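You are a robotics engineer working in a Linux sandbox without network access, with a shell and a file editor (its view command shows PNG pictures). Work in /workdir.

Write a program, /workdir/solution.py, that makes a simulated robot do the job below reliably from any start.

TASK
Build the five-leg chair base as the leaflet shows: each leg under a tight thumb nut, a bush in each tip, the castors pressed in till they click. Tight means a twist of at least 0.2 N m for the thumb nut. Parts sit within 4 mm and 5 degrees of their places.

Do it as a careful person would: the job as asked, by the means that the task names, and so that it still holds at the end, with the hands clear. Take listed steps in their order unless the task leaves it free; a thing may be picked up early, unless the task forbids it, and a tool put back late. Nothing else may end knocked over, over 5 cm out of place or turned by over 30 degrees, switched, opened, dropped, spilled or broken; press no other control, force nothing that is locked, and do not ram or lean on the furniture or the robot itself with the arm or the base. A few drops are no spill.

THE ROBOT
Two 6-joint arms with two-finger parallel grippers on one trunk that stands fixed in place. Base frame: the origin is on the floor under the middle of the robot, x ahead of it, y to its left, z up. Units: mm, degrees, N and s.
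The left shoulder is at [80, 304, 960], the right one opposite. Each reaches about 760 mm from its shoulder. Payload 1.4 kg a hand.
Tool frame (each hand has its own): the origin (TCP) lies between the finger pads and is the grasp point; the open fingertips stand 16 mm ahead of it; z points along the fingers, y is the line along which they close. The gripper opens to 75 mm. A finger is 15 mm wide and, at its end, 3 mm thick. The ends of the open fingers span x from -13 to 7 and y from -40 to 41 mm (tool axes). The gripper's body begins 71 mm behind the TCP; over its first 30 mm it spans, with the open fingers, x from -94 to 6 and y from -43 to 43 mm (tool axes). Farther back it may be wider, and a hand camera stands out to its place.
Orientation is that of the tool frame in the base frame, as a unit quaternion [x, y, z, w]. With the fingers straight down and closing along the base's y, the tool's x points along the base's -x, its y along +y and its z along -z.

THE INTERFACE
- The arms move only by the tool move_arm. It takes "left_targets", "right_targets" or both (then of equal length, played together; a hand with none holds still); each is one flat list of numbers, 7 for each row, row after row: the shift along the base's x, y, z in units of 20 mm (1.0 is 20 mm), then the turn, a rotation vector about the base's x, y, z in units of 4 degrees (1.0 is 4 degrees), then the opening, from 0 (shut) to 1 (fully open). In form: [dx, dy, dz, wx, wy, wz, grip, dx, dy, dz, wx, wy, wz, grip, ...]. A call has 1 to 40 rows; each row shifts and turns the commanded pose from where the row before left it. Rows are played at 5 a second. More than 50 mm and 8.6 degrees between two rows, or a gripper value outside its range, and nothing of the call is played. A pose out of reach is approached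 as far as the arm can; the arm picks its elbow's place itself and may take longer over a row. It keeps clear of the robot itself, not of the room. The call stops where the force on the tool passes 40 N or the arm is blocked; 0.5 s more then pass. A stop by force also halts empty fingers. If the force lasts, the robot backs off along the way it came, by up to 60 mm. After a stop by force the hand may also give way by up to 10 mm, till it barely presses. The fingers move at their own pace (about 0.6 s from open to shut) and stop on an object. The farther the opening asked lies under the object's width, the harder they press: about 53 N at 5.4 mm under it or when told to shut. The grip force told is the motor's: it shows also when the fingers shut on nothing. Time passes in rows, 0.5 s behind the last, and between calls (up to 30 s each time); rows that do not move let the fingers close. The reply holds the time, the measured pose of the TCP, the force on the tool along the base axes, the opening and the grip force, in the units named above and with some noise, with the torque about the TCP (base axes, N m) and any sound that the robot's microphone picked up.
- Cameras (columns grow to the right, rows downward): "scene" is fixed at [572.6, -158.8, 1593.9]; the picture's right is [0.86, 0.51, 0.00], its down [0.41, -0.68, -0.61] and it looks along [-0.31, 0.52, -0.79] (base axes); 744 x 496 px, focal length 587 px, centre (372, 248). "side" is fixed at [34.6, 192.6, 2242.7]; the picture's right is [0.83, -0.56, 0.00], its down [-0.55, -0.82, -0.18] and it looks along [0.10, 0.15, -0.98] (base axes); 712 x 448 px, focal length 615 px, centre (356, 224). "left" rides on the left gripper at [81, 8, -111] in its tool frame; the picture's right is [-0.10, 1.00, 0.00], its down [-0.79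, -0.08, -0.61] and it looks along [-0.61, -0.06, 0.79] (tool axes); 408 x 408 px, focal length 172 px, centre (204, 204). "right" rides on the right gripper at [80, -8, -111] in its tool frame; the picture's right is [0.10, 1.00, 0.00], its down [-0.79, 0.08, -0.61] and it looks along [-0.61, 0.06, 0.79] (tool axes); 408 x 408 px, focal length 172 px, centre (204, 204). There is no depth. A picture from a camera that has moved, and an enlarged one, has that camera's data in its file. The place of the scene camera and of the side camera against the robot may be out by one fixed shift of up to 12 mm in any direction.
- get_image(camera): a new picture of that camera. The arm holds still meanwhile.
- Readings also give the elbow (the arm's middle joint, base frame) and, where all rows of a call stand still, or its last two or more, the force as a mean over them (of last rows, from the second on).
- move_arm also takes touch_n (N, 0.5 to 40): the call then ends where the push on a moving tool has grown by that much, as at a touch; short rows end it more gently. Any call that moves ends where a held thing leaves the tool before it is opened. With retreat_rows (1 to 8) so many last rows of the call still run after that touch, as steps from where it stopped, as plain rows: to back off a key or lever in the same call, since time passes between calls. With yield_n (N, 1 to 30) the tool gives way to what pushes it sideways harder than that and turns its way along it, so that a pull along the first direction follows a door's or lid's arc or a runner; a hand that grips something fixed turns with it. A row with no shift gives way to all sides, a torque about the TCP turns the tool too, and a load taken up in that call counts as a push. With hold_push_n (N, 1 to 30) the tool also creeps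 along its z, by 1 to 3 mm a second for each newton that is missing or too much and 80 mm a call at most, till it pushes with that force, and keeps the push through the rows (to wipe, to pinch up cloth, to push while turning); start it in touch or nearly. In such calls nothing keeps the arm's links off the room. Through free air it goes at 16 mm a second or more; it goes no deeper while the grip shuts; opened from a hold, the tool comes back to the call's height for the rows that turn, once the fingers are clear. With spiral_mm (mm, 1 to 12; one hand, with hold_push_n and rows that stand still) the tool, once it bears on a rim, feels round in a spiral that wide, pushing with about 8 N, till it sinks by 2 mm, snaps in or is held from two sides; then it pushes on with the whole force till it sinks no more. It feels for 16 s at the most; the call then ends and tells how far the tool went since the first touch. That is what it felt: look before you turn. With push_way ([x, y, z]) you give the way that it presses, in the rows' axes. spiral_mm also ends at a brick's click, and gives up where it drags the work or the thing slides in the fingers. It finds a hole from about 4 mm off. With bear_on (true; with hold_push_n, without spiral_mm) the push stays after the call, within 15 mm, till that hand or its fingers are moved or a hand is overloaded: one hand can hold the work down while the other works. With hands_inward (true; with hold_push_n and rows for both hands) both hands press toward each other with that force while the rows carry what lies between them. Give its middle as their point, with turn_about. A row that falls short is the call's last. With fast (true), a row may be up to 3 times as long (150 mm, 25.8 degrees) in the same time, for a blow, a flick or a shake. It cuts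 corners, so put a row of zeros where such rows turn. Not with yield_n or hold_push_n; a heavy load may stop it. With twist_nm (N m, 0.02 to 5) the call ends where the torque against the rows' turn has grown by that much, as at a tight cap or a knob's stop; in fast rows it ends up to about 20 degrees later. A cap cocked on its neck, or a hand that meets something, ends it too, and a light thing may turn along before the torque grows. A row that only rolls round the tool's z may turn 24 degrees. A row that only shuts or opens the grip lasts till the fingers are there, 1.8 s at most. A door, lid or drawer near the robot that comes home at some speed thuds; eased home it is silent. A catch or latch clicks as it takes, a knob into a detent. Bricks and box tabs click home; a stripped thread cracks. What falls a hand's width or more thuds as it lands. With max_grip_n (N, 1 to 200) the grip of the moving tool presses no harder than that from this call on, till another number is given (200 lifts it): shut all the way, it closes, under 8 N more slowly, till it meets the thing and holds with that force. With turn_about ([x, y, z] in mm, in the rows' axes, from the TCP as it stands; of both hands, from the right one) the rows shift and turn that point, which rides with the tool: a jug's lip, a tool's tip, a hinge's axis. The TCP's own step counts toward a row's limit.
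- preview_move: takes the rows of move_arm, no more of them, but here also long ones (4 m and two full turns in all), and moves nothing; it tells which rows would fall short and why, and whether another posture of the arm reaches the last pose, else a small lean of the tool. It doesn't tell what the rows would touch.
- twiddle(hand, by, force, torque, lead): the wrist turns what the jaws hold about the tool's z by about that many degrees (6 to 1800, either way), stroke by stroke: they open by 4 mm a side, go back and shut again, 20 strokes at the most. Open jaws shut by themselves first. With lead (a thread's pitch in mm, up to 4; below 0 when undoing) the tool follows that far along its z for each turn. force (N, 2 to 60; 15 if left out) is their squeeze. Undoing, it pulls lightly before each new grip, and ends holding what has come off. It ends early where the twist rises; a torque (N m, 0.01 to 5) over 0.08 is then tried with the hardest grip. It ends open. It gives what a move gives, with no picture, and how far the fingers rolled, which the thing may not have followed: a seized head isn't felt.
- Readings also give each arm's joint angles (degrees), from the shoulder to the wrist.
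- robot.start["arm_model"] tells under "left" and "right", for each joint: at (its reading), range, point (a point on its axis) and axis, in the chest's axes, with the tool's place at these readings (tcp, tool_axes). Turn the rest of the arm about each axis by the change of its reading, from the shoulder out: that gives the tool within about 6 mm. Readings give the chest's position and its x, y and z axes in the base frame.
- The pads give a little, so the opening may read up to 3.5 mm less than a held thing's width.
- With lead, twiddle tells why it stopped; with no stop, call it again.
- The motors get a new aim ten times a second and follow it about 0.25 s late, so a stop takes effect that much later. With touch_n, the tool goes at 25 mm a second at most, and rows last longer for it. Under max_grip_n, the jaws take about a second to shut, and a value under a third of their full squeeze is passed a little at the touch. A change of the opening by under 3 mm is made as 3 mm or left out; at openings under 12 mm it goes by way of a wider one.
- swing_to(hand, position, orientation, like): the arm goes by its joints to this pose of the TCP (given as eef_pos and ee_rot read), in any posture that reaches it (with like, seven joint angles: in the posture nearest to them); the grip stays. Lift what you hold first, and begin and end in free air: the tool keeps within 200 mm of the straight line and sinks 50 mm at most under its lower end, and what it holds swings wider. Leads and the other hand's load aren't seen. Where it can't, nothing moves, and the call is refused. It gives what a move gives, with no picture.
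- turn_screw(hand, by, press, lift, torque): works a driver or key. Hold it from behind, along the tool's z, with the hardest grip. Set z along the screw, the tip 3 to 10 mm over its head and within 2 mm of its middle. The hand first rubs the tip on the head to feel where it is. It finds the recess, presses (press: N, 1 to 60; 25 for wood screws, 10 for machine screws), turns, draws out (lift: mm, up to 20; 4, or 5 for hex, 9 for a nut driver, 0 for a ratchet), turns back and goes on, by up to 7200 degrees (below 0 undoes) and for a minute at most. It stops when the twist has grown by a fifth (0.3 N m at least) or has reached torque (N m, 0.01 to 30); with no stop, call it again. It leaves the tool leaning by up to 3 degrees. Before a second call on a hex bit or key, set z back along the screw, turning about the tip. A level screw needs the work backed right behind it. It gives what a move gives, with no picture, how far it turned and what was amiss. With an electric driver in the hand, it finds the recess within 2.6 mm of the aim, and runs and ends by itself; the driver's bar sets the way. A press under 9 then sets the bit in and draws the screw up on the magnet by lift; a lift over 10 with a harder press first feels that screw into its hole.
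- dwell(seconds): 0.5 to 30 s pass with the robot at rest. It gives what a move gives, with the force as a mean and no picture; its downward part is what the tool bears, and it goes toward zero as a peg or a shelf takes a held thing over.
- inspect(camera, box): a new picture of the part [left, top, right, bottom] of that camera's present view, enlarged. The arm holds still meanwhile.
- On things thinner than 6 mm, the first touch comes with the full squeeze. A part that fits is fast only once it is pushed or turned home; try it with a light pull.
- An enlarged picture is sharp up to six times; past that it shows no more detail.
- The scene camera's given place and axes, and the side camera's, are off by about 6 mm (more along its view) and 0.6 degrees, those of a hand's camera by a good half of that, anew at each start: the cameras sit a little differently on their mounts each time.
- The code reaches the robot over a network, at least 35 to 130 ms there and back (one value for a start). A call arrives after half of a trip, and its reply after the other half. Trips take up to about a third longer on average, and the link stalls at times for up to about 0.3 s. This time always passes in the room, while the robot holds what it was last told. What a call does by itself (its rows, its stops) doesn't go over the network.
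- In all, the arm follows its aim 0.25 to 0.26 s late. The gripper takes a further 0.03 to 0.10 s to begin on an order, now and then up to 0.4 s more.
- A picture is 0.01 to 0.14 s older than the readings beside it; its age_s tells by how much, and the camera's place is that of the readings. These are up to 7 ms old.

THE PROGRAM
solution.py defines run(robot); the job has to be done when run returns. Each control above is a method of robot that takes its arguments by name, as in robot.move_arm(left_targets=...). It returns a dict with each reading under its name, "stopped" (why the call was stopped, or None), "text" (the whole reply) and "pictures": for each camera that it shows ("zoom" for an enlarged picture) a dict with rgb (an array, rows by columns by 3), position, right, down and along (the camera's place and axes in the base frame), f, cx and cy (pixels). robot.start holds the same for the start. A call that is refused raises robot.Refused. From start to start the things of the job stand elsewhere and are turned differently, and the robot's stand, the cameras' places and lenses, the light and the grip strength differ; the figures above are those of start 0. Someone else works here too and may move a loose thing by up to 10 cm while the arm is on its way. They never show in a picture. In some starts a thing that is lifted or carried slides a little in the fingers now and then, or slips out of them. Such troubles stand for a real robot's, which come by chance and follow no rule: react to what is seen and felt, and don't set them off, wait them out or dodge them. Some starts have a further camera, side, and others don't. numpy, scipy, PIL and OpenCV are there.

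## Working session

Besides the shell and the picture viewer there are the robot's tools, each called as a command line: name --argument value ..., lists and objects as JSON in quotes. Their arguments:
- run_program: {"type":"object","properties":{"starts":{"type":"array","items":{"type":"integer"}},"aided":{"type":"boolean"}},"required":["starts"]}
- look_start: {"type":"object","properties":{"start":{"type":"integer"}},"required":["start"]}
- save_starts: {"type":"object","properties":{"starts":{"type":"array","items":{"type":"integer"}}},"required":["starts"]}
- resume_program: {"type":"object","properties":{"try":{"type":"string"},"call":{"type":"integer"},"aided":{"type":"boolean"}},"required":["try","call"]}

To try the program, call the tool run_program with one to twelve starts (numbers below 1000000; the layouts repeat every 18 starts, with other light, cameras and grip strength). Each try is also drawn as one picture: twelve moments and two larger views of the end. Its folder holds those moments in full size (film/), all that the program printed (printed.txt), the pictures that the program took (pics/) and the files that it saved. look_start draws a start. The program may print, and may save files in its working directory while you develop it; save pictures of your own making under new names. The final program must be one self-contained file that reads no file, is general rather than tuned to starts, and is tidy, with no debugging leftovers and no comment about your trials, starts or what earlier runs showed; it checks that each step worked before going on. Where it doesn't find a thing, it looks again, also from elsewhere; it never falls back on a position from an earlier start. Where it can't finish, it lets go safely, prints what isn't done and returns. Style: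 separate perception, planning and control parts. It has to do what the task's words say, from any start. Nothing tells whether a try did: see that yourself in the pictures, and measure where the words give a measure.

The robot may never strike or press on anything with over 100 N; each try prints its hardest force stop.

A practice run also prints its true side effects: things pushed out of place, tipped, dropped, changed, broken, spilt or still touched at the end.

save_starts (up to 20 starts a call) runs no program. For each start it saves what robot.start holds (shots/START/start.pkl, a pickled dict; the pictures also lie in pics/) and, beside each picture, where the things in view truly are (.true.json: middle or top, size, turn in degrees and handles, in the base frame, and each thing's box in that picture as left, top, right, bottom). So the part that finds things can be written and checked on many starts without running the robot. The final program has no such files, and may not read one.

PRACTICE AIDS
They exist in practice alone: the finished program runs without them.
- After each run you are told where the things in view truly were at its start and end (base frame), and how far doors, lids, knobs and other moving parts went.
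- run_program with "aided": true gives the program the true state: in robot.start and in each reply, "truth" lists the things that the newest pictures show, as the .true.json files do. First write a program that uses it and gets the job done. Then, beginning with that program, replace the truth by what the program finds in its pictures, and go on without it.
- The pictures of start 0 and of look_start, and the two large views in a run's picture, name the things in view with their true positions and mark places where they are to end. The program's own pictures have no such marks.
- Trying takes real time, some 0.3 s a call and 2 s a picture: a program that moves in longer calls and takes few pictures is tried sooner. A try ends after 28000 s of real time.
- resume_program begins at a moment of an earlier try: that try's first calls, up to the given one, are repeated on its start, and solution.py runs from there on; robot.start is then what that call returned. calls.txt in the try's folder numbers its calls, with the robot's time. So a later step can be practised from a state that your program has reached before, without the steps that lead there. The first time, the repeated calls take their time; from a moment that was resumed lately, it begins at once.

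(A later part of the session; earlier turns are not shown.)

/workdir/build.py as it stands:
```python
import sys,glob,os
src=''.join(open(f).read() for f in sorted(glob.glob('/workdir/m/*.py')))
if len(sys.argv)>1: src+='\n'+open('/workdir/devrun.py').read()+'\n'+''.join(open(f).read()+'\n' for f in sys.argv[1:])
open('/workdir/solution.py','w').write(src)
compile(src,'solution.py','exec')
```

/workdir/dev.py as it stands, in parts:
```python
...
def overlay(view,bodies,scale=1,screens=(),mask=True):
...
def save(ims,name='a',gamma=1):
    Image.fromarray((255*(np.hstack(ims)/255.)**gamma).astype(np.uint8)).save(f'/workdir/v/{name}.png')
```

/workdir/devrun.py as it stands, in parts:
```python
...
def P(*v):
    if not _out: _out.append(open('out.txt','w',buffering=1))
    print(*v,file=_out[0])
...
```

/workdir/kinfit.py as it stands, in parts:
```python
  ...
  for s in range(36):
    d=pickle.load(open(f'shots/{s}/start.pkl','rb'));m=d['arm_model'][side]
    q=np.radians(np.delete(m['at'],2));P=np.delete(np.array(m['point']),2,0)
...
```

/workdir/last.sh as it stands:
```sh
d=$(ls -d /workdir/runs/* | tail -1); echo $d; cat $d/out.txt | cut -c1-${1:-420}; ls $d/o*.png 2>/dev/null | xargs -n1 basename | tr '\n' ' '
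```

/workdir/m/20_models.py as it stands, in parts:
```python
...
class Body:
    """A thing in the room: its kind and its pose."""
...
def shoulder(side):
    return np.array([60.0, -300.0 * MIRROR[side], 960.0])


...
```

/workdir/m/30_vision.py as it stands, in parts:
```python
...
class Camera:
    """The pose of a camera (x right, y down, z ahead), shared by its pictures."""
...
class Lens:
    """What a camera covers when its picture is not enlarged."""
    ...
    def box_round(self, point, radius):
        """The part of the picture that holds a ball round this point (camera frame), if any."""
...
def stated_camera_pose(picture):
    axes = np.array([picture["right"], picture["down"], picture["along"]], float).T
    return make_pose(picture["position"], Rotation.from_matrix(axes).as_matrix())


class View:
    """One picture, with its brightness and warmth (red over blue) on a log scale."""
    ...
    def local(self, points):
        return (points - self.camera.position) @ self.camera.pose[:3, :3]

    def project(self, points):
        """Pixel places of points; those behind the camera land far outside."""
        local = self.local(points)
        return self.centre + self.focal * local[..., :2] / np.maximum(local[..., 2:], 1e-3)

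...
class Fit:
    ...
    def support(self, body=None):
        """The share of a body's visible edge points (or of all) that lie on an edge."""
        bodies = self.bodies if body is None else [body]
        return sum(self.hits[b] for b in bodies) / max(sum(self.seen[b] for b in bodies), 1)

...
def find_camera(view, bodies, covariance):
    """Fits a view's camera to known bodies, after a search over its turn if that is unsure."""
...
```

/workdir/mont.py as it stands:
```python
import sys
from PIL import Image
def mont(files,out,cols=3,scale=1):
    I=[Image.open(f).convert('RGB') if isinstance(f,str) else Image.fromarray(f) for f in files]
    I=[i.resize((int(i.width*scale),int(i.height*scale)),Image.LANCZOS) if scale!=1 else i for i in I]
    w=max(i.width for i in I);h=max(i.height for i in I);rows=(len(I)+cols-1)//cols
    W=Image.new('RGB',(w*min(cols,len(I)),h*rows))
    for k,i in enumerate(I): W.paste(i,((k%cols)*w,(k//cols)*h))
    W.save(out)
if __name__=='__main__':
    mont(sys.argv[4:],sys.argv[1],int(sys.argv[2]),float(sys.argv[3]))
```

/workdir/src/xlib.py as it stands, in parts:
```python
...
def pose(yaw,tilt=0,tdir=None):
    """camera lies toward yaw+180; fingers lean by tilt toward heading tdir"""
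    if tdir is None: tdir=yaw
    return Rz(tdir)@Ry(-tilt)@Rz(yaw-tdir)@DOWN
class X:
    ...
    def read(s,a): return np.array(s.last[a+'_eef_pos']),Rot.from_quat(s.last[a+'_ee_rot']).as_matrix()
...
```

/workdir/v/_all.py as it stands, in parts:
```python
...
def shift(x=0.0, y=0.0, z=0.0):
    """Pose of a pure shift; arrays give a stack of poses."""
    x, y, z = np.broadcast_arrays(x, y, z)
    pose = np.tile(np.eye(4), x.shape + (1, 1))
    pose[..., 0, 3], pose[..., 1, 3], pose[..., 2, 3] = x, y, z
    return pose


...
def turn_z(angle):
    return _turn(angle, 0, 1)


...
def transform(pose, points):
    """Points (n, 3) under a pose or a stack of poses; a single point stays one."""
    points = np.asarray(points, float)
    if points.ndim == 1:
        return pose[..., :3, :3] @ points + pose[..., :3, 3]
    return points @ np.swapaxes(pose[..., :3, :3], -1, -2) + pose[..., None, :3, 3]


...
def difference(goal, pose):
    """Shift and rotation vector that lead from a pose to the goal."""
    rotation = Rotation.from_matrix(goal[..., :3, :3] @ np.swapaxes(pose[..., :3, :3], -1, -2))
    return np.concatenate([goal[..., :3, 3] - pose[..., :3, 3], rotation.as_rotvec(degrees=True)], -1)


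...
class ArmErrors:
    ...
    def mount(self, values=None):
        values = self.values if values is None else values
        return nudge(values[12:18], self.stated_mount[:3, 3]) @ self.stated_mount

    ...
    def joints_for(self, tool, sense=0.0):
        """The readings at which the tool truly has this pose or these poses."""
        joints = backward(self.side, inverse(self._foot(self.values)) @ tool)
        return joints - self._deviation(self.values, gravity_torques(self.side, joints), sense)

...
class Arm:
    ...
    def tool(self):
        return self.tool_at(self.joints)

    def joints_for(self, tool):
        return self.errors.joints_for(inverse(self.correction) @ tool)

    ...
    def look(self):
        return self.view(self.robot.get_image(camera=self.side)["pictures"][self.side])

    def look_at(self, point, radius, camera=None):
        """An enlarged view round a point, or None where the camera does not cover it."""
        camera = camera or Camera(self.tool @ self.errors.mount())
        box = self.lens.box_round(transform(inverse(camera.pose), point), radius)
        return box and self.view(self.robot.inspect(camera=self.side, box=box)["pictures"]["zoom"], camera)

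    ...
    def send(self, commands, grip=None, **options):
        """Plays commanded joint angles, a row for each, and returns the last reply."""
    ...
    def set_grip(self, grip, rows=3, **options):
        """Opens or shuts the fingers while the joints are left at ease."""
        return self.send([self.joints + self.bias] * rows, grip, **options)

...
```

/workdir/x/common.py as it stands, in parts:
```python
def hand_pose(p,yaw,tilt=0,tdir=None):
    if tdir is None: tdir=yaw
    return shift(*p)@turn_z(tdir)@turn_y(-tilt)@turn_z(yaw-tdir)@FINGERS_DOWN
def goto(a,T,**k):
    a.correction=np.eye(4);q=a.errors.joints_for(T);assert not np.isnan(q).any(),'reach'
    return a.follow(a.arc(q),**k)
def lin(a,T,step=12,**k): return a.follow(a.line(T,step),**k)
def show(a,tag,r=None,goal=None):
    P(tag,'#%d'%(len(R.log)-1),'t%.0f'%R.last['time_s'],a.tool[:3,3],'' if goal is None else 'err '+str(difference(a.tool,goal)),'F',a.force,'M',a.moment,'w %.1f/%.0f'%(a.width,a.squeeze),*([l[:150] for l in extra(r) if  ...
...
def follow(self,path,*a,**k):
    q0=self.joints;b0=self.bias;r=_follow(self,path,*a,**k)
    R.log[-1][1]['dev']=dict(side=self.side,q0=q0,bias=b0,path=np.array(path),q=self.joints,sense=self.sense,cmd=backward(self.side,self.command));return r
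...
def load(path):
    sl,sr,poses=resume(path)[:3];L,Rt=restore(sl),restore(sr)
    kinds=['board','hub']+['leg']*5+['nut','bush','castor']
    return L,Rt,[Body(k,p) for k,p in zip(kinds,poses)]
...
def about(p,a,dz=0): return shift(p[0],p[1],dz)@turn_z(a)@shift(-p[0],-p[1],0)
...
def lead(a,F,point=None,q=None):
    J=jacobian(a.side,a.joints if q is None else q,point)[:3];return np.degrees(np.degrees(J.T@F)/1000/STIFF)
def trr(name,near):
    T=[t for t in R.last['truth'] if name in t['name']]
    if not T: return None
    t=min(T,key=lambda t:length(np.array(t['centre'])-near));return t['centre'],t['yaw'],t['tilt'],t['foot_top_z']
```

```bash
cd /workdir; cat > x/e10.py <<'E'
def main(R):
    L,A,B=load('/workdir/runs/022_start4/ck_j.pkl');board,hub,leg=B[:3];nut,bush=B[7:9];cas=B[9]
    T=cas.pose@hand_pose([6,0,42],0);lin(A,T,5);A.set_grip(0);show(A,'shut');c=cas.position
    for by in(10,20,20):
        T=A.tool;r=A.follow(A.joints_for(np.array([about(c,by*i/4)@T for i in range(1,5)])),free=False);show(A,'turn',r,about(c,by)@T);R.get_image(camera='right');P(trr('braked',c),trr('bush',c))
    for F in(4,8):
        r=A.send([A.joints+A.bias+lead(A,[0,0,F])]*4);show(A,'pull %d'%F,r);R.get_image(camera='right');P(trr('braked',c),trr('bush',c))
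    A.set_grip(0,2);A.set_grip(70);lin(A,shift(z=40)@A.tool)
    S=shoulder('right')
    def far(z,tilt,r=690,h=-12): return hand_pose([S[0]+r*np.cos(np.radians(h)),S[1]+r*np.sin(np.radians(h)),z],h,tilt)
    goto(A,far(950,0,350,20));goto(A,far(880,65),grip=40)
    for cam in('scene','side'):
        try:
            p=R.get_image(camera=cam)['pictures'][cam];v=View(p,Camera(stated_camera_pose(p)));box=Lens(p).box_round(v.local(transform(A.tool,[20,0,-80])),130)
            if box: R.inspect(camera=cam,box=box)
        except R.Refused as e: P(e)
    for z in(820,800,785,775,765,758):
        r=lin(A,far(z,65),5,free=False);show(A,'z %d'%z,r,far(z,65));P('   cam',transform(A.tool@A.errors.mount(),[0,0,0]))
        if z in(800,758): A.look()
    lin(A,far(880,65));goto(A,hand_pose([330,-150,930],90,60,90))
    for cam in('scene','side'):
        try:
            p=R.get_image(camera=cam)['pictures'][cam];v=View(p,Camera(stated_camera_pose(p)));box=Lens(p).box_round(v.local(transform(A.tool,[20,0,-80])),130)
            if box: R.inspect(camera=cam,box=box)
        except R.Refused as e: P(e)
E
python build.py x/common.py x/e10.py
```

```text
(no output)
```

resume_program --try "022_start4" --call 420 --aided true

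```text
start 4: the program ran to its end; ended at 602 s after 14 calls; force stops 0; side effects: none; picture: runs/023_start4/film.png
truly, at the start (base frame, mm): base hub middle [490.0, 200.0, 779.0], turned -90.0 degrees; base leg middle [345.0, 544.0, 760.0], turned -90.0 degrees; castor bush middle [325.0, -110.0, 760.0], turned -90.0 degrees; base leg middle [409.0, 544.0, 760.0], turned -90.0 degrees; castor bush middle [374.0, -96.0, 760.0], turned 12.0 degrees; base leg middle [473.0, 544.0, 760.0], turned -90.0 degrees; castor bush middle [483.0, -130.0, 760.0], turned -59.0 degrees; base leg middle [537.0, 544.0, 760.0], turned -90.0 degrees; castor bush middle [548.0, -25.0, 760.0], turned 98.0 degrees; base leg middle [601.0, 544.0, 760.0], turned -90.0 degrees; castor bush middle [636.0, -29.0, 760.0], turned 71.0 degrees; thumb nut middle [325.0, -50.0, 757.0], turned -90.0 degrees; braked castor middle [340.0, -180.0, 788.0], turned 0.0 degrees; thumb nut middle [379.0, -38.0, 757.0], turned 83.0 degrees; braked castor middle [447.0, -213.0, 777.0], turned 40.0 degrees; thumb nut middle [477.0, -50.0, 757.0], turned -90.0 degrees
truly, at the end (base frame, mm): base hub middle [540.0, 167.0, 779.0], turned -39.0 degrees; base leg middle [475.0, 83.0, 786.0], turned -127.0 degrees; castor bush middle [433.0, 28.0, 792.0], turned -65.0 degrees; base leg middle [409.0, 544.0, 760.0], turned -90.0 degrees; castor bush middle [374.0, -96.0, 760.0], turned 12.0 degrees; base leg middle [473.0, 544.0, 760.0], turned -90.0 degrees; castor bush middle [483.0, -130.0, 760.0], turned -59.0 degrees; base leg middle [537.0, 544.0, 760.0], turned -90.0 degrees; castor bush middle [680.0, 32.0, 760.0], turned 123.0 degrees; base leg middle [601.0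, 544.0, 760.0], turned -90.0 degrees; castor bush middle [636.0, -29.0, 760.0], turned 71.0 degrees; thumb nut middle [512.0, 132.0, 805.0], turned -14.0 degrees; braked castor middle [445.0, 22.0, 818.0], turned -26.0 degrees; thumb nut middle [379.0, -38.0, 757.0], turned 83.0 degrees; braked castor middle [444.0, -215.0, 773.0], turned 45.0 degrees; thumb nut middle [477.0, -50.0, 757.0], turned -90.0 degrees
Traceback (most recent call last):
  File "solution.py", line 1007, in run
    try: main(R)
         ~~~~^^^
  File "solution.py", line 1117, in main
    A.set_grip(0,2);A.set_grip(70);lin(A,shift(z=40)@A.tool)
                                   ~~~^^^^^^^^^^^^^^^^^^^^^^
  File "solution.py", line 1017, in lin
    def lin(a,T,step=12,**k): return a.follow(a.line(T,step),**k)
                                              ~~~~~~^^^^^^^^
  File "solution.py", line 924, in line
    raise Trouble("out of reach")
<run_path>.Trouble: out of reach
```

```bash
cd /workdir; sh last.sh 330 ; d=$(ls -d runs/* | tail -1); ls $d/pics/*.png | tail -14
```

```text
/workdir/runs/023_start4
shut #2 t591 [368.77  42.51 849.08]  F [-5.6 -5.1 -1.2] M [ 0.02 -0.08  0.08] w 48.2/57
turn #3 t593 [374.82  38.92 847.87] err [ 5.37 -4.68 -1.2  -1.16  0.44 -7.28] F [-14.3 -12.9   0. ] M [ 1.32 -1.04 -1.46] w 48.4/57
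([381.0, 35.0, 818.0], -38.0, 0, [782.0, 853.0]) ([370.0, 44.0, 792.0], -76.0, 0, [781.0, 803.0])
turn #5 t594 [402.49  28.72 848.01] err [ 25.64 -14.76   0.13  -1.79  -2.19 -13.5 ] F [-12.4 -17.2  -0.1] M [ 1.53 -0.93 -2.14] w 48.4/57
([412.0, 24.0, 818.0], -32.0, 0, [783.0, 854.0]) ([400.0, 31.0, 793.0], -71.0, 0, [782.0, 804.0])
turn #7 t596 [434.01  26.66 847.16] err [ 27.68 -16.7   -0.84  -0.94  -2.8  -13.76] F [ -7.2 -13.1  -1.8] M [ 1.51 -0.69 -1.97] w 48.4/57
([445.0, 22.0, 818.0], -26.0, 0, [783.0, 854.0]) ([433.0, 28.0, 793.0], -65.0, 0, [782.0, 804.0])
pull 4 #9 t598 [437.31  25.34 847.73]  F [ 8.2  6.2 -2.4] M [ 0.15 -0.1  -0.1 ] w 48.4/57
([445.0, 22.0, 818.0], -26.0, 0, [782.0, 853.0]) ([433.0, 28.0, 792.0], -65.0, 0, [781.0, 803.0])
pull 8 #11 t600 [437.87  24.13 849.52]  F [ -6.8  -5.7 -10.6] M [-0.16  0.12 -0.06] w 48.4/57
([445.0, 22.0, 819.0], -26.0, 0, [783.0, 855.0]) ([433.0, 28.0, 793.0], -65.0, 0, [782.0, 805.0])
Traceback (most recent call last):
  File "solution.py", line 1007, in run
    try: main(R)
         ~~~~^^^
  File "solution.py", line 1117, in main
    A.set_grip(0,2);A.set_grip(70);lin(A,shift(z=40)@A.tool)
                                   ~~~^^^^^^^^^^^^^^^^^^^^^^
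  File "solution.py", line 1017, in lin
    def lin(a,T,step=12,**k): return a.follow(a.line(T,step),**k)
                                              ~~~~~~^^^^^^^^
  File "solution.py", line 924, in line
    raise Trouble("out of reach")
<run_path>.Trouble: out of reach

runs/023_start4/pics/476_zoom.png
runs/023_start4/pics/481_right.png
runs/023_start4/pics/483_right.png
runs/023_start4/pics/485_right.png
runs/023_start4/pics/487_right.png
runs/023_start4/pics/489_right.pngbasename: missing operand
Try 'basename --help' for more information.
```

```bash
cd /workdir; python - <<'E'
s=open('x/e10.py').read().split('\n')
s=[l for l in s if not any(k in l for k in("T=cas.pose@","for by in","about(c","for F in","'pull","A.set_grip(0,2)"))]
open('x/e10.py','w').write('\n'.join(s))
E
python build.py x/common.py x/e10.py
```

```text
(no output)
```

resume_program --try "022_start4" --call 420 --aided true

```text
start 4: the program ran to its end; ended at 615 s after 20 calls; force stops 0; side effects: none; picture: runs/024_start4/film.png
truly, at the start (base frame, mm): base hub middle [490.0, 200.0, 779.0], turned -90.0 degrees; base leg middle [345.0, 544.0, 760.0], turned -90.0 degrees; castor bush middle [325.0, -110.0, 760.0], turned -90.0 degrees; base leg middle [409.0, 544.0, 760.0], turned -90.0 degrees; castor bush middle [374.0, -96.0, 760.0], turned 12.0 degrees; base leg middle [473.0, 544.0, 760.0], turned -90.0 degrees; castor bush middle [483.0, -130.0, 760.0], turned -59.0 degrees; base leg middle [537.0, 544.0, 760.0], turned -90.0 degrees; castor bush middle [548.0, -25.0, 760.0], turned 98.0 degrees; base leg middle [601.0, 544.0, 760.0], turned -90.0 degrees; castor bush middle [636.0, -29.0, 760.0], turned 71.0 degrees; thumb nut middle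 [325.0, -50.0, 757.0], turned -90.0 degrees; braked castor middle [340.0, -180.0, 788.0], turned 0.0 degrees; thumb nut middle [379.0, -38.0, 757.0], turned 83.0 degrees; braked castor middle [447.0, -213.0, 777.0], turned 40.0 degrees; thumb nut middle [477.0, -50.0, 757.0], turned -90.0 degrees
truly, at the end (base frame, mm): base hub middle [499.0, 159.0, 779.0], turned -52.0 degrees; base leg middle [416.0, 92.0, 786.0], turned -141.0 degrees; castor bush middle [362.0, 48.0, 792.0], turned -78.0 degrees; base leg middle [409.0, 544.0, 760.0], turned -90.0 degrees; castor bush middle [374.0, -96.0, 760.0], turned 12.0 degrees; base leg middle [473.0, 544.0, 760.0], turned -90.0 degrees; castor bush middle [483.0, -130.0, 760.0], turned -59.0 degrees; base leg middle [537.0, 544.0, 760.0], turned -90.0 degrees; castor bush middle [605.0, -4.0, 760.0], turned 110.0 degrees; base leg middle [601.0, 544.0, 760.0], turned -90.0 degrees; castor bush middle [636.0, -29.0, 760.0], turned 71.0 degrees; thumb nut middle [464.0, 131.0, 805.0], turned -27.0 degrees; braked castor middle [373.0, 40.0, 818.0], turned -39.0 degrees; thumb nut middle [379.0, -38.0, 757.0], turned 83.0 degrees; braked castor middle [444.0, -215.0, 773.0], turned 45.0 degrees; thumb nut middle [477.0, -50.0, 757.0], turned -90.0 degrees
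```

```bash
cd /workdir; sh last.sh 330 ; d=$(ls -d runs/* | tail -1); python - $d <<'E'
import sys,glob
from PIL import Image
fs=sorted(glob.glob(sys.argv[1]+'/pics/*.png'))[-10:];print(fs)
fs=[f for f in fs if 'zoom' in f or 'right' in f][-6:]
W=Image.new('RGB',(1800,820))
for k,f in enumerate(fs):
    i=Image.open(f);i.thumbnail((600,410));W.paste(i,((k%3)*600,(k//3)*410))
W.save('v/a.png')
E
```

```text
/workdir/runs/024_start4
z 820 #7 t599 [ 736.57 -441.7   824.14] err [ 1.65  1.76  4.14  0.13 -0.04  0.04] F [-11.5   2.7   3.4] M [ 0.08  0.09 -0.08] w 40.3/0
   cam [ 605.39 -421.87  798.52]
z 800 #8 t601 [ 735.18 -443.42  802.78] err [ 0.26  0.04  2.78  0.1   0.14 -0.1 ] F [-2.6 -0.3  4.1] M [ 0.07  0.12 -0.06] w 40.3/0
   cam [ 603.96 -423.27  777.58]
z 785 #10 t603 [ 737.58 -441.92  790.43] err [ 2.66  1.54  5.43 -0.06 -0.54  0.07] F [-12.4   2.8   4. ] M [ 0.04  0.06 -0.07] w 40.3/0
   cam [ 606.62 -422.24  763.6 ]
z 775 #11 t605 [ 736.18 -443.66  778.72] err [ 1.26 -0.2   3.72 -0.05 -0.1  -0.04] F [-14.3   3.2   5.1] M [ 0.05  0.17 -0.06] w 40.3/0
   cam [ 605.05 -423.73  752.91]
z 765 #12 t606 [ 737.38 -442.63  770.49] err [ 2.45  0.83  5.49 -0.02 -0.34  0.03] F [-12.2   2.1   4.7] M [ 0.01  0.13 -0.1 ] w 40.3/0
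   cam [ 606.33 -422.85  744.14]
z 758 #13 t608 [ 735.46 -444.6   761.74] err [ 0.53 -1.14  3.74 -0.4   0.03  0.05] F [-11.4   3.    4.8] M [0.02 0.15 0.03] w 40.3/0
   cam [ 604.23 -425.04  736.11]
['runs/024_start4/pics/480_scene.png', 'runs/024_start4/pics/481_zoom.png', 'runs/024_start4/pics/482_side.png', 'runs/024_start4/pics/483_zoom.png', 'runs/024_start4/pics/486_right.png', 'runs/024_start4/pics/491_right.png', 'runs/024_start4/pics/494_scene.png', 'runs/024_start4/pics/495_zoom.png', 'runs/024_start4/pics/496_side.png', 'runs/024_start4/pics/497_zoom.png']basename: missing operand
Try 'basename --help' for more information.
```

View /workdir/v/a.png

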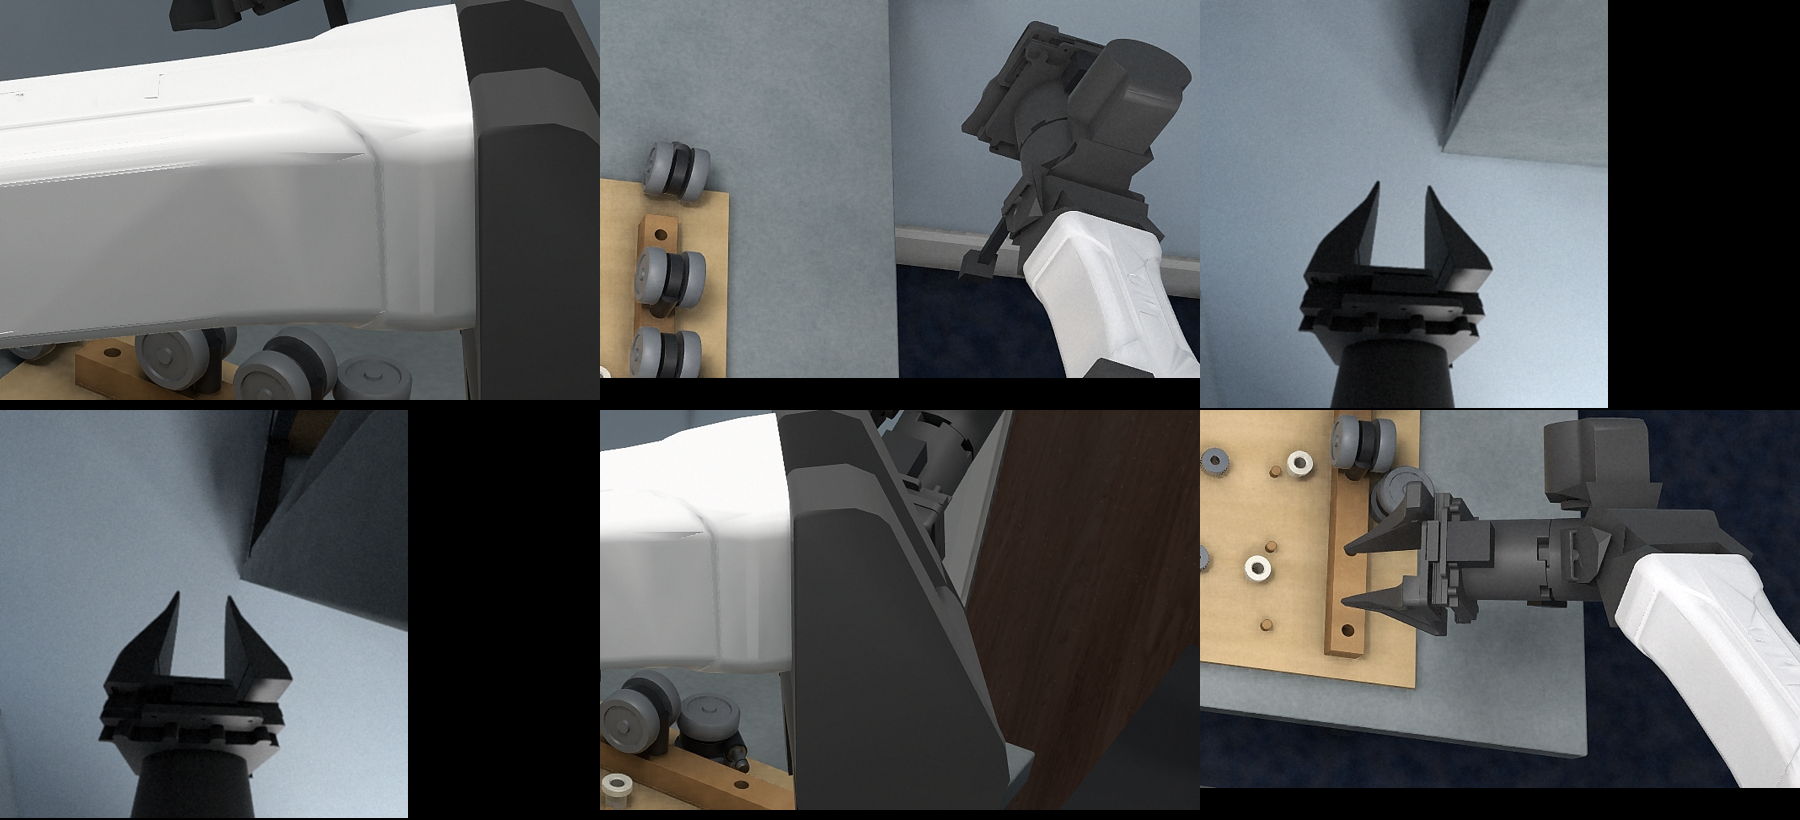

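```bash
cd /workdir; cat > x/e10.py <<'E'
def main(R):
    L,A,B=load('/workdir/runs/022_start4/ck_j.pkl');board,hub,leg=B[:3];nut,bush=B[7:9];cas=B[9]
    S=shoulder('right')
    def far(z,tilt,r=690,h=0): return hand_pose([S[0]+r*np.cos(np.radians(h)),S[1]+r*np.sin(np.radians(h)),z],h,tilt)
    goto(A,far(950,0,350,20));goto(A,far(880,65),grip=40)
    for z in(810,795,785,778,772,766,760):
        r=lin(A,far(z,65),5,free=False);show(A,'z %d'%z,r,far(z,65));P('   cam',transform(A.tool@A.errors.mount(),[0,0,0]))
    lin(A,far(880,65));goto(A,hand_pose([470,-40,1000],-30,0));PP={}
    c=transform(A.tool,[20,0,-90])
    for k,(p,yaw,tilt) in enumerate([([480,190,990],-110,50),([330,130,1020],-60,50),([560,150,1060],-100,60)]):
        try:
            goto(L,hand_pose(p,yaw,tilt));v=L.look();w=L.look_at(c,130,v.camera);PP[k]=(v,w,A.tool,A.errors.mount())
        except Exception as e: P(k,repr(e))
    pickle.dump(PP,open('views.pkl','wb'))
E
python build.py x/common.py x/e10.py
```

```text
(no output)
```

resume_program --try "022_start4" --call 420 --aided true

```text
start 4: the program ran to its end; ended at 612 s after 10 calls; force stops 0; side effects: none; picture: runs/025_start4/film.png
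truly, at the start (base frame, mm): base hub middle [490.0, 200.0, 779.0], turned -90.0 degrees; base leg middle [345.0, 544.0, 760.0], turned -90.0 degrees; castor bush middle [325.0, -110.0, 760.0], turned -90.0 degrees; base leg middle [409.0, 544.0, 760.0], turned -90.0 degrees; castor bush middle [374.0, -96.0, 760.0], turned 12.0 degrees; base leg middle [473.0, 544.0, 760.0], turned -90.0 degrees; castor bush middle [483.0, -130.0, 760.0], turned -59.0 degrees; base leg middle [537.0, 544.0, 760.0], turned -90.0 degrees; castor bush middle [548.0, -25.0, 760.0], turned 98.0 degrees; base leg middle [601.0, 544.0, 760.0], turned -90.0 degrees; castor bush middle [636.0, -29.0, 760.0], turned 71.0 degrees; thumb nut middle [325.0, -50.0, 757.0], turned -90.0 degrees; braked castor middle [340.0, -180.0, 788.0], turned 0.0 degrees; thumb nut middle [379.0, -38.0, 757.0], turned 83.0 degrees; braked castor middle [447.0, -213.0, 777.0], turned 40.0 degrees; thumb nut middle [477.0, -50.0, 757.0], turned -90.0 degrees
truly, at the end (base frame, mm): base hub middle [499.0, 159.0, 779.0], turned -52.0 degrees; base leg middle [416.0, 92.0, 786.0], turned -141.0 degrees; castor bush middle [362.0, 48.0, 792.0], turned -78.0 degrees; base leg middle [409.0, 544.0, 760.0], turned -90.0 degrees; castor bush middle [374.0, -96.0, 760.0], turned 12.0 degrees; base leg middle [473.0, 544.0, 760.0], turned -90.0 degrees; castor bush middle [483.0, -130.0, 760.0], turned -59.0 degrees; base leg middle [537.0, 544.0, 760.0], turned -90.0 degrees; castor bush middle [605.0, -4.0, 760.0], turned 110.0 degrees; base leg middle [601.0, 544.0, 760.0], turned -90.0 degrees; castor bush middle [636.0, -29.0, 760.0], turned 71.0 degrees; thumb nut middle [464.0, 131.0, 805.0], turned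 -27.0 degrees; braked castor middle [373.0, 40.0, 818.0], turned -39.0 degrees; thumb nut middle [379.0, -38.0, 757.0], turned 83.0 degrees; braked castor middle [444.0, -215.0, 773.0], turned 45.0 degrees; thumb nut middle [477.0, -50.0, 757.0], turned -90.0 degrees
Traceback (most recent call last):
  File "solution.py", line 1007, in run
    try: main(R)
         ~~~~^^^
  File "solution.py", line 1117, in main
    lin(A,far(880,65));goto(A,hand_pose([470,-40,1000],-30,0));PP={}
                       ~~~~^^^^^^^^^^^^^^^^^^^^^^^^^^^^^^^^^^^
  File "solution.py", line 1015, in goto
    a.correction=np.eye(4);q=a.errors.joints_for(T);assert not np.isnan(q).any(),'reach'
                                                           ^^^^^^^^^^^^^^^^^^^^^
AssertionError: reach
```

```bash
cd /workdir; sh last.sh 330 ; d=$(ls -d runs/* | tail -1); python - $d <<'E'
import sys,glob
from PIL import Image
fs=sorted(glob.glob(sys.argv[1]+'/pics/*.png'))[-6:];print(fs)
W=Image.new('RGB',(1230,820))
for k,f in enumerate(fs):
    i=Image.open(f);i.thumbnail((410,410));W.paste(i,((k//2)*410,(k%2)*410))
W.save('v/a.png')
E
```

```text
/workdir/runs/025_start4
z 810 #3 t599 [ 751.39 -297.82  814.65] err [ 1.39  2.18  4.65  0.15 -0.09  0.  ] F [-12.5   0.8   3.5] M [ 0.04  0.1  -0.07] w 40.3/0
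   cam [ 618.98 -305.61  788.85]
z 795 #4 t601 [ 750.83 -299.89  800.12] err [ 0.83  0.11  5.12  0.14 -0.1  -0.07] F [-0.3  0.8  2.7] M [ 0.    0.12 -0.09] w 40.3/0
   cam [ 618.41 -307.52  774.3 ]
z 785 #5 t603 [ 751.19 -298.79  789.29] err [ 1.19  1.21  4.29 -0.08 -0.15  0.05] F [-11.    0.2   3.9] M [ 0.03  0.13 -0.06] w 40.3/0
   cam [ 618.82 -306.79  763.39]
z 778 #6 t604 [ 749.98 -300.31  780.  ] err [-0.02 -0.31  2.    0.01  0.16 -0.03] F [-12.8   0.2   4.8] M [-0.08  0.18 -0.02] w 40.3/0
   cam [ 617.46 -308.09  754.8 ]
z 772 #7 t606 [ 752.49 -298.09  781.15] err [ 2.49  1.91  9.15 -0.07 -0.32  0.03] F [-15.1  -0.7   5.9] M [ 0.    0.35 -0.01] w 40.3/0
   cam [ 620.18 -306.04  754.85]
z 766 #8 t607 [ 752.42 -300.22  780.85] err [ 2.42 -0.22 14.85  0.01 -0.33 -0.04] F [-10.6   1.    8.8] M [-0.06  1.1  -0.07] w 40.3/0
   cam [ 620.12 -307.98  754.51]
z 760 #9 t609 [ 755.69 -297.93  782.27] err [ 5.69  2.07 22.27 -0.06 -0.92  0.03] F [-17.2   1.1  10.7] M [0.02 1.12 0.05] w 40.3/0
   cam [ 623.67 -305.86  754.59]
Traceback (most recent call last):
  File "solution.py", line 1007, in run
    try: main(R)
         ~~~~^^^
  File "solution.py", line 1117, in main
    lin(A,far(880,65));goto(A,hand_pose([470,-40,1000],-30,0));PP={}
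                       ~~~~^^^^^^^^^^^^^^^^^^^^^^^^^^^^^^^^^^^
  File "solution.py", line 1015, in goto
    a.correction=np.eye(4);q=a.errors.joints_for(T);assert not np.isnan(q).any(),'reach'
                                                           ^^^^^^^^^^^^^^^^^^^^^
AssertionError: reach

['runs/025_start4/pics/477_zoom.png']basename: missing operand
Try 'basename --help' for more information.
```

View /workdir/v/a.png

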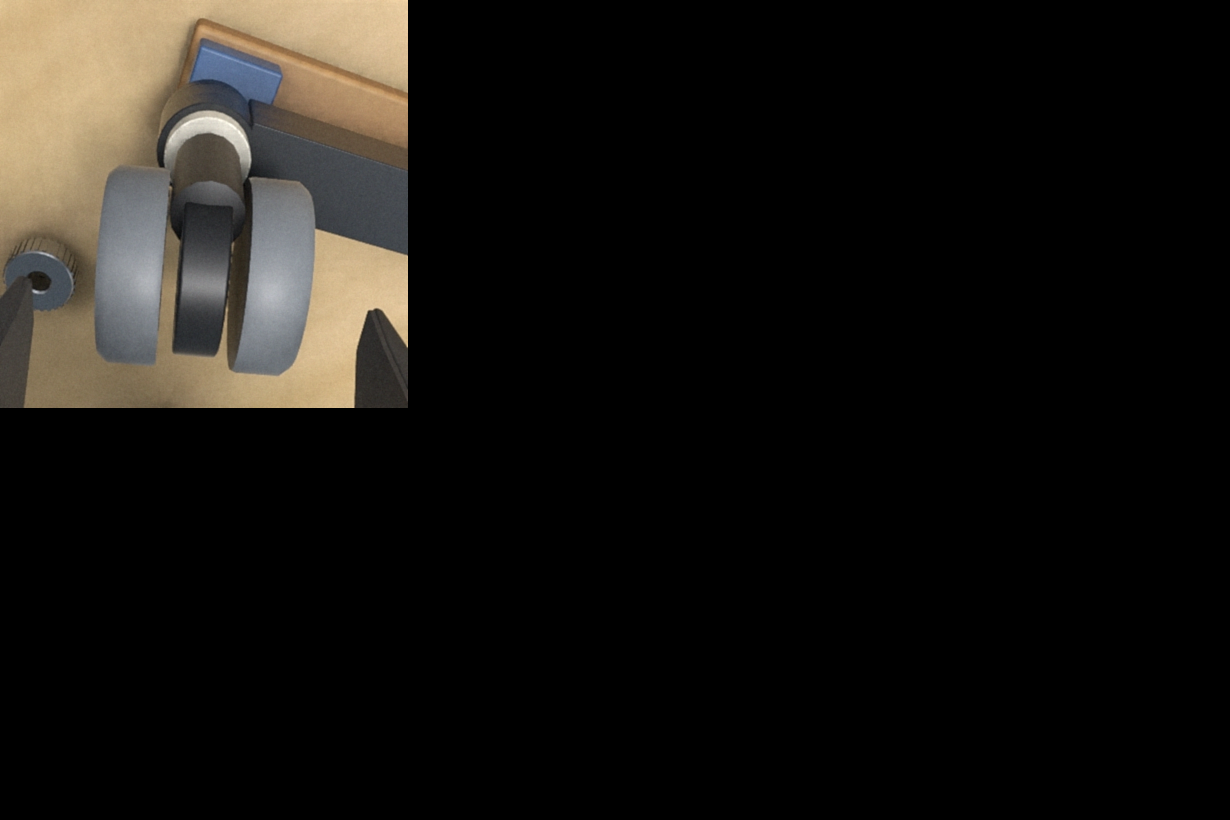

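```bash
cd /workdir; python - <<'E'
from dev import *
ims=[]
for s in range(18):
    st=pickle.load(open(f'shots/{s}/start.pkl','rb'));p=st['pictures']['scene'];im=cv2.resize(p['rgb'],(496,331));cv2.putText(im,str(s)+(' S' if 'side' in st['pictures'] else ''),(5,25),0,.9,(255,255,0),2);ims.append(im)
ims+=[ims[0]*0]*2
save([np.vstack([np.hstack(ims[4*r:4*r+4]) for r in range(5)])])
E
```

```text
(no output)
```

View /workdir/v/a.png

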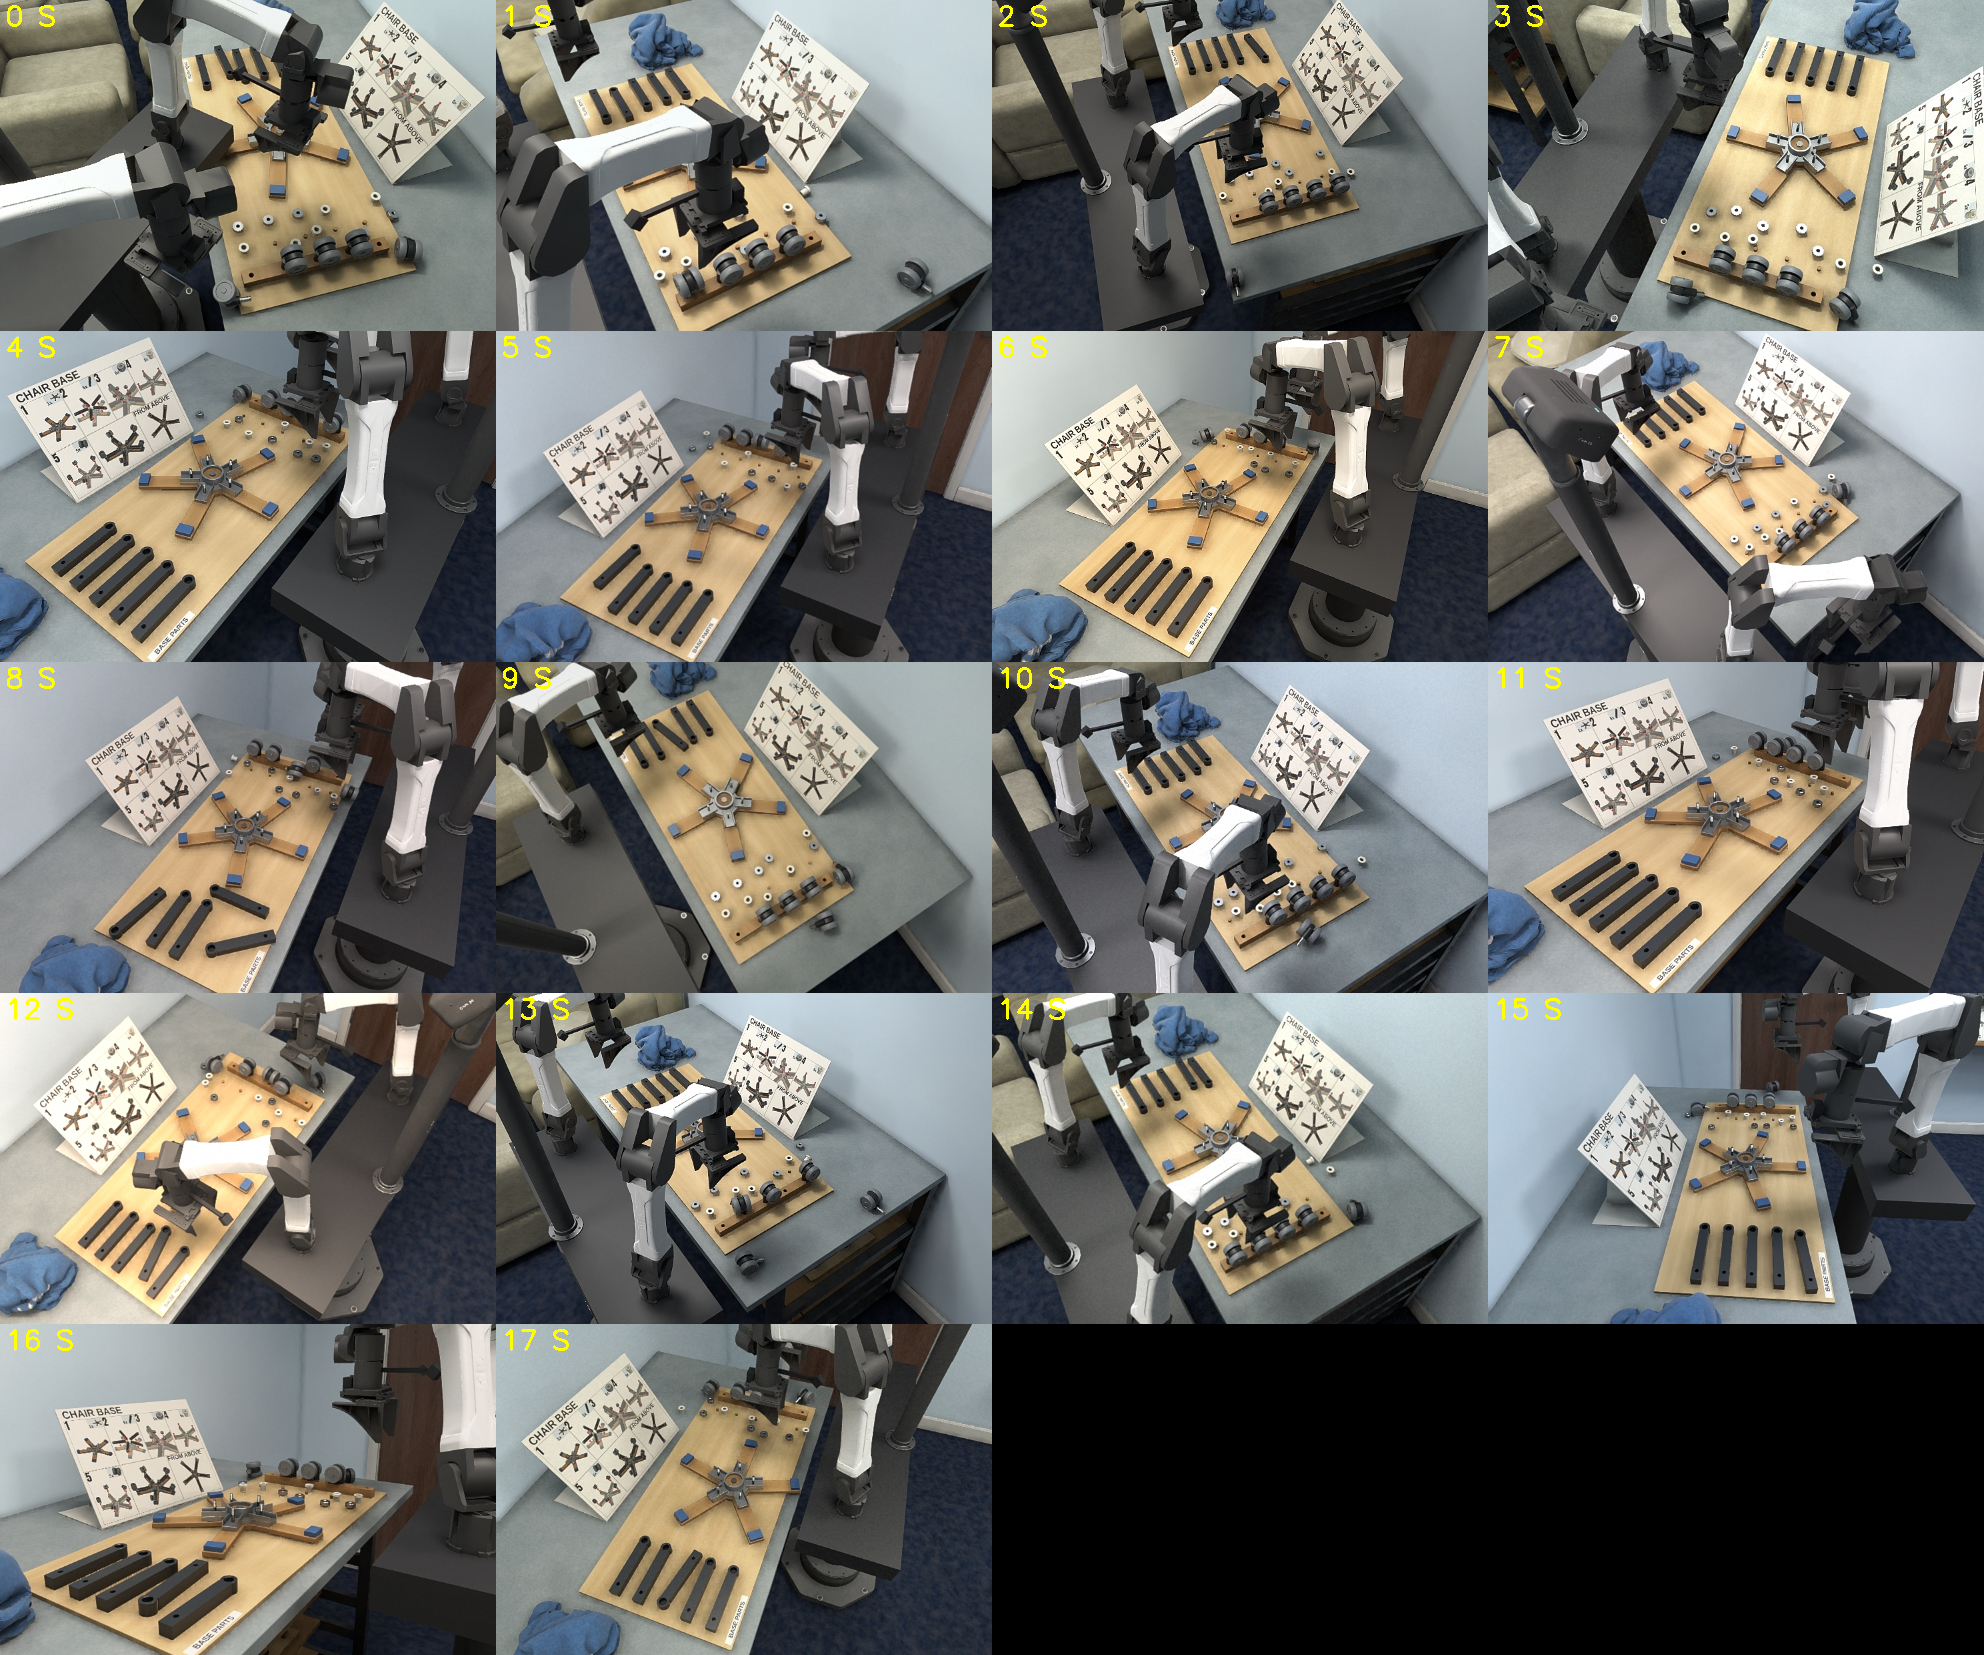

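```bash
cd /workdir; cat >> dev.py <<'E'
import json
def truth_of(s):
    T={}
    for f in glob.glob(f'/workdir/shots/{s%18}/pics/*.true.json')+glob.glob(f'/workdir/shots/{s%18+18}/pics/*.true.json'):
        for t in json.load(open(f))['things']: T[(t['name'],tuple(t['centre']))]=t
    return list(T.values())
def true_board(s):
    s%=18;c={0:(241,523,45),6:(490,250,0),7:(490,250,0),10:(490,250,0),16:(540,150,0),17:(440,250,0),12:(480,208,1)}.get(s,(490,200,0))
    b=shift(c[0],c[1],749)@turn_z(c[2]);h=b@shift(12.8)@turn_z(180)
    if s==17: h=shift(392,252,749)@turn_z(93)@shift(12.8)@turn_z(180)
    return Body('board',b),Body('hub',h)
def start_of(s): return pickle.load(open(f'/workdir/shots/{s}/start.pkl','rb'))
def wire(im,v,P,col=(255,0,0),scale=1,closed=True):
    cv2.polylines(im,[((v.project(np.array(P,float))*scale-.5)*16).astype(np.int32)],closed,col,1,cv2.LINE_AA,4)
E
cat > t4.py <<'E'
from dev import *
ims=[]
for s in (3,4,16,12,2,0):
  for cam in ('scene',):
    st=start_of(s);p=st['pictures'][cam];v=View(p,Camera(stated_camera_pose(p)));B=list(true_board(s))
    f=find_camera(v,B,np.diag([10,10,10,.7,.7,.7])**2);print(s,'%.2f'%f.support(),difference(v.camera.pose,stated_camera_pose(p)))
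    im=overlay(v,B,1)
    for z in(893,843): wire(im,v,[[140,-400,z],[140,400,z],[-140,400,z],[-140,-400,z]])
    wire(im,v,transform(B[0].pose,[[245,-210,-9],[245,210,-9],[340,210,275],[340,-210,275]]),(0,255,0))
    ims.append(im)
save([np.vstack([np.hstack(ims[2*r:2*r+2]) for r in range(3)])])
E
python t4.py
```

```text
3 0.87 [-3.47 11.36  3.29  0.46 -0.28 -0.07]
4 0.85 [  0.64 -12.59  -1.91   0.54   0.18  -0.17]
16 0.85 [-10.02   5.44   2.46  -0.25  -0.04  -0.24]
12 0.59 [ -0.24 -14.72   3.24  -0.09   0.54  -0.08]
2 0.67 [ -0.26 -12.72  10.93  -0.45  -0.09   0.06]
0 0.64 [-8.02  8.54  7.04  0.    0.5   0.26]
```

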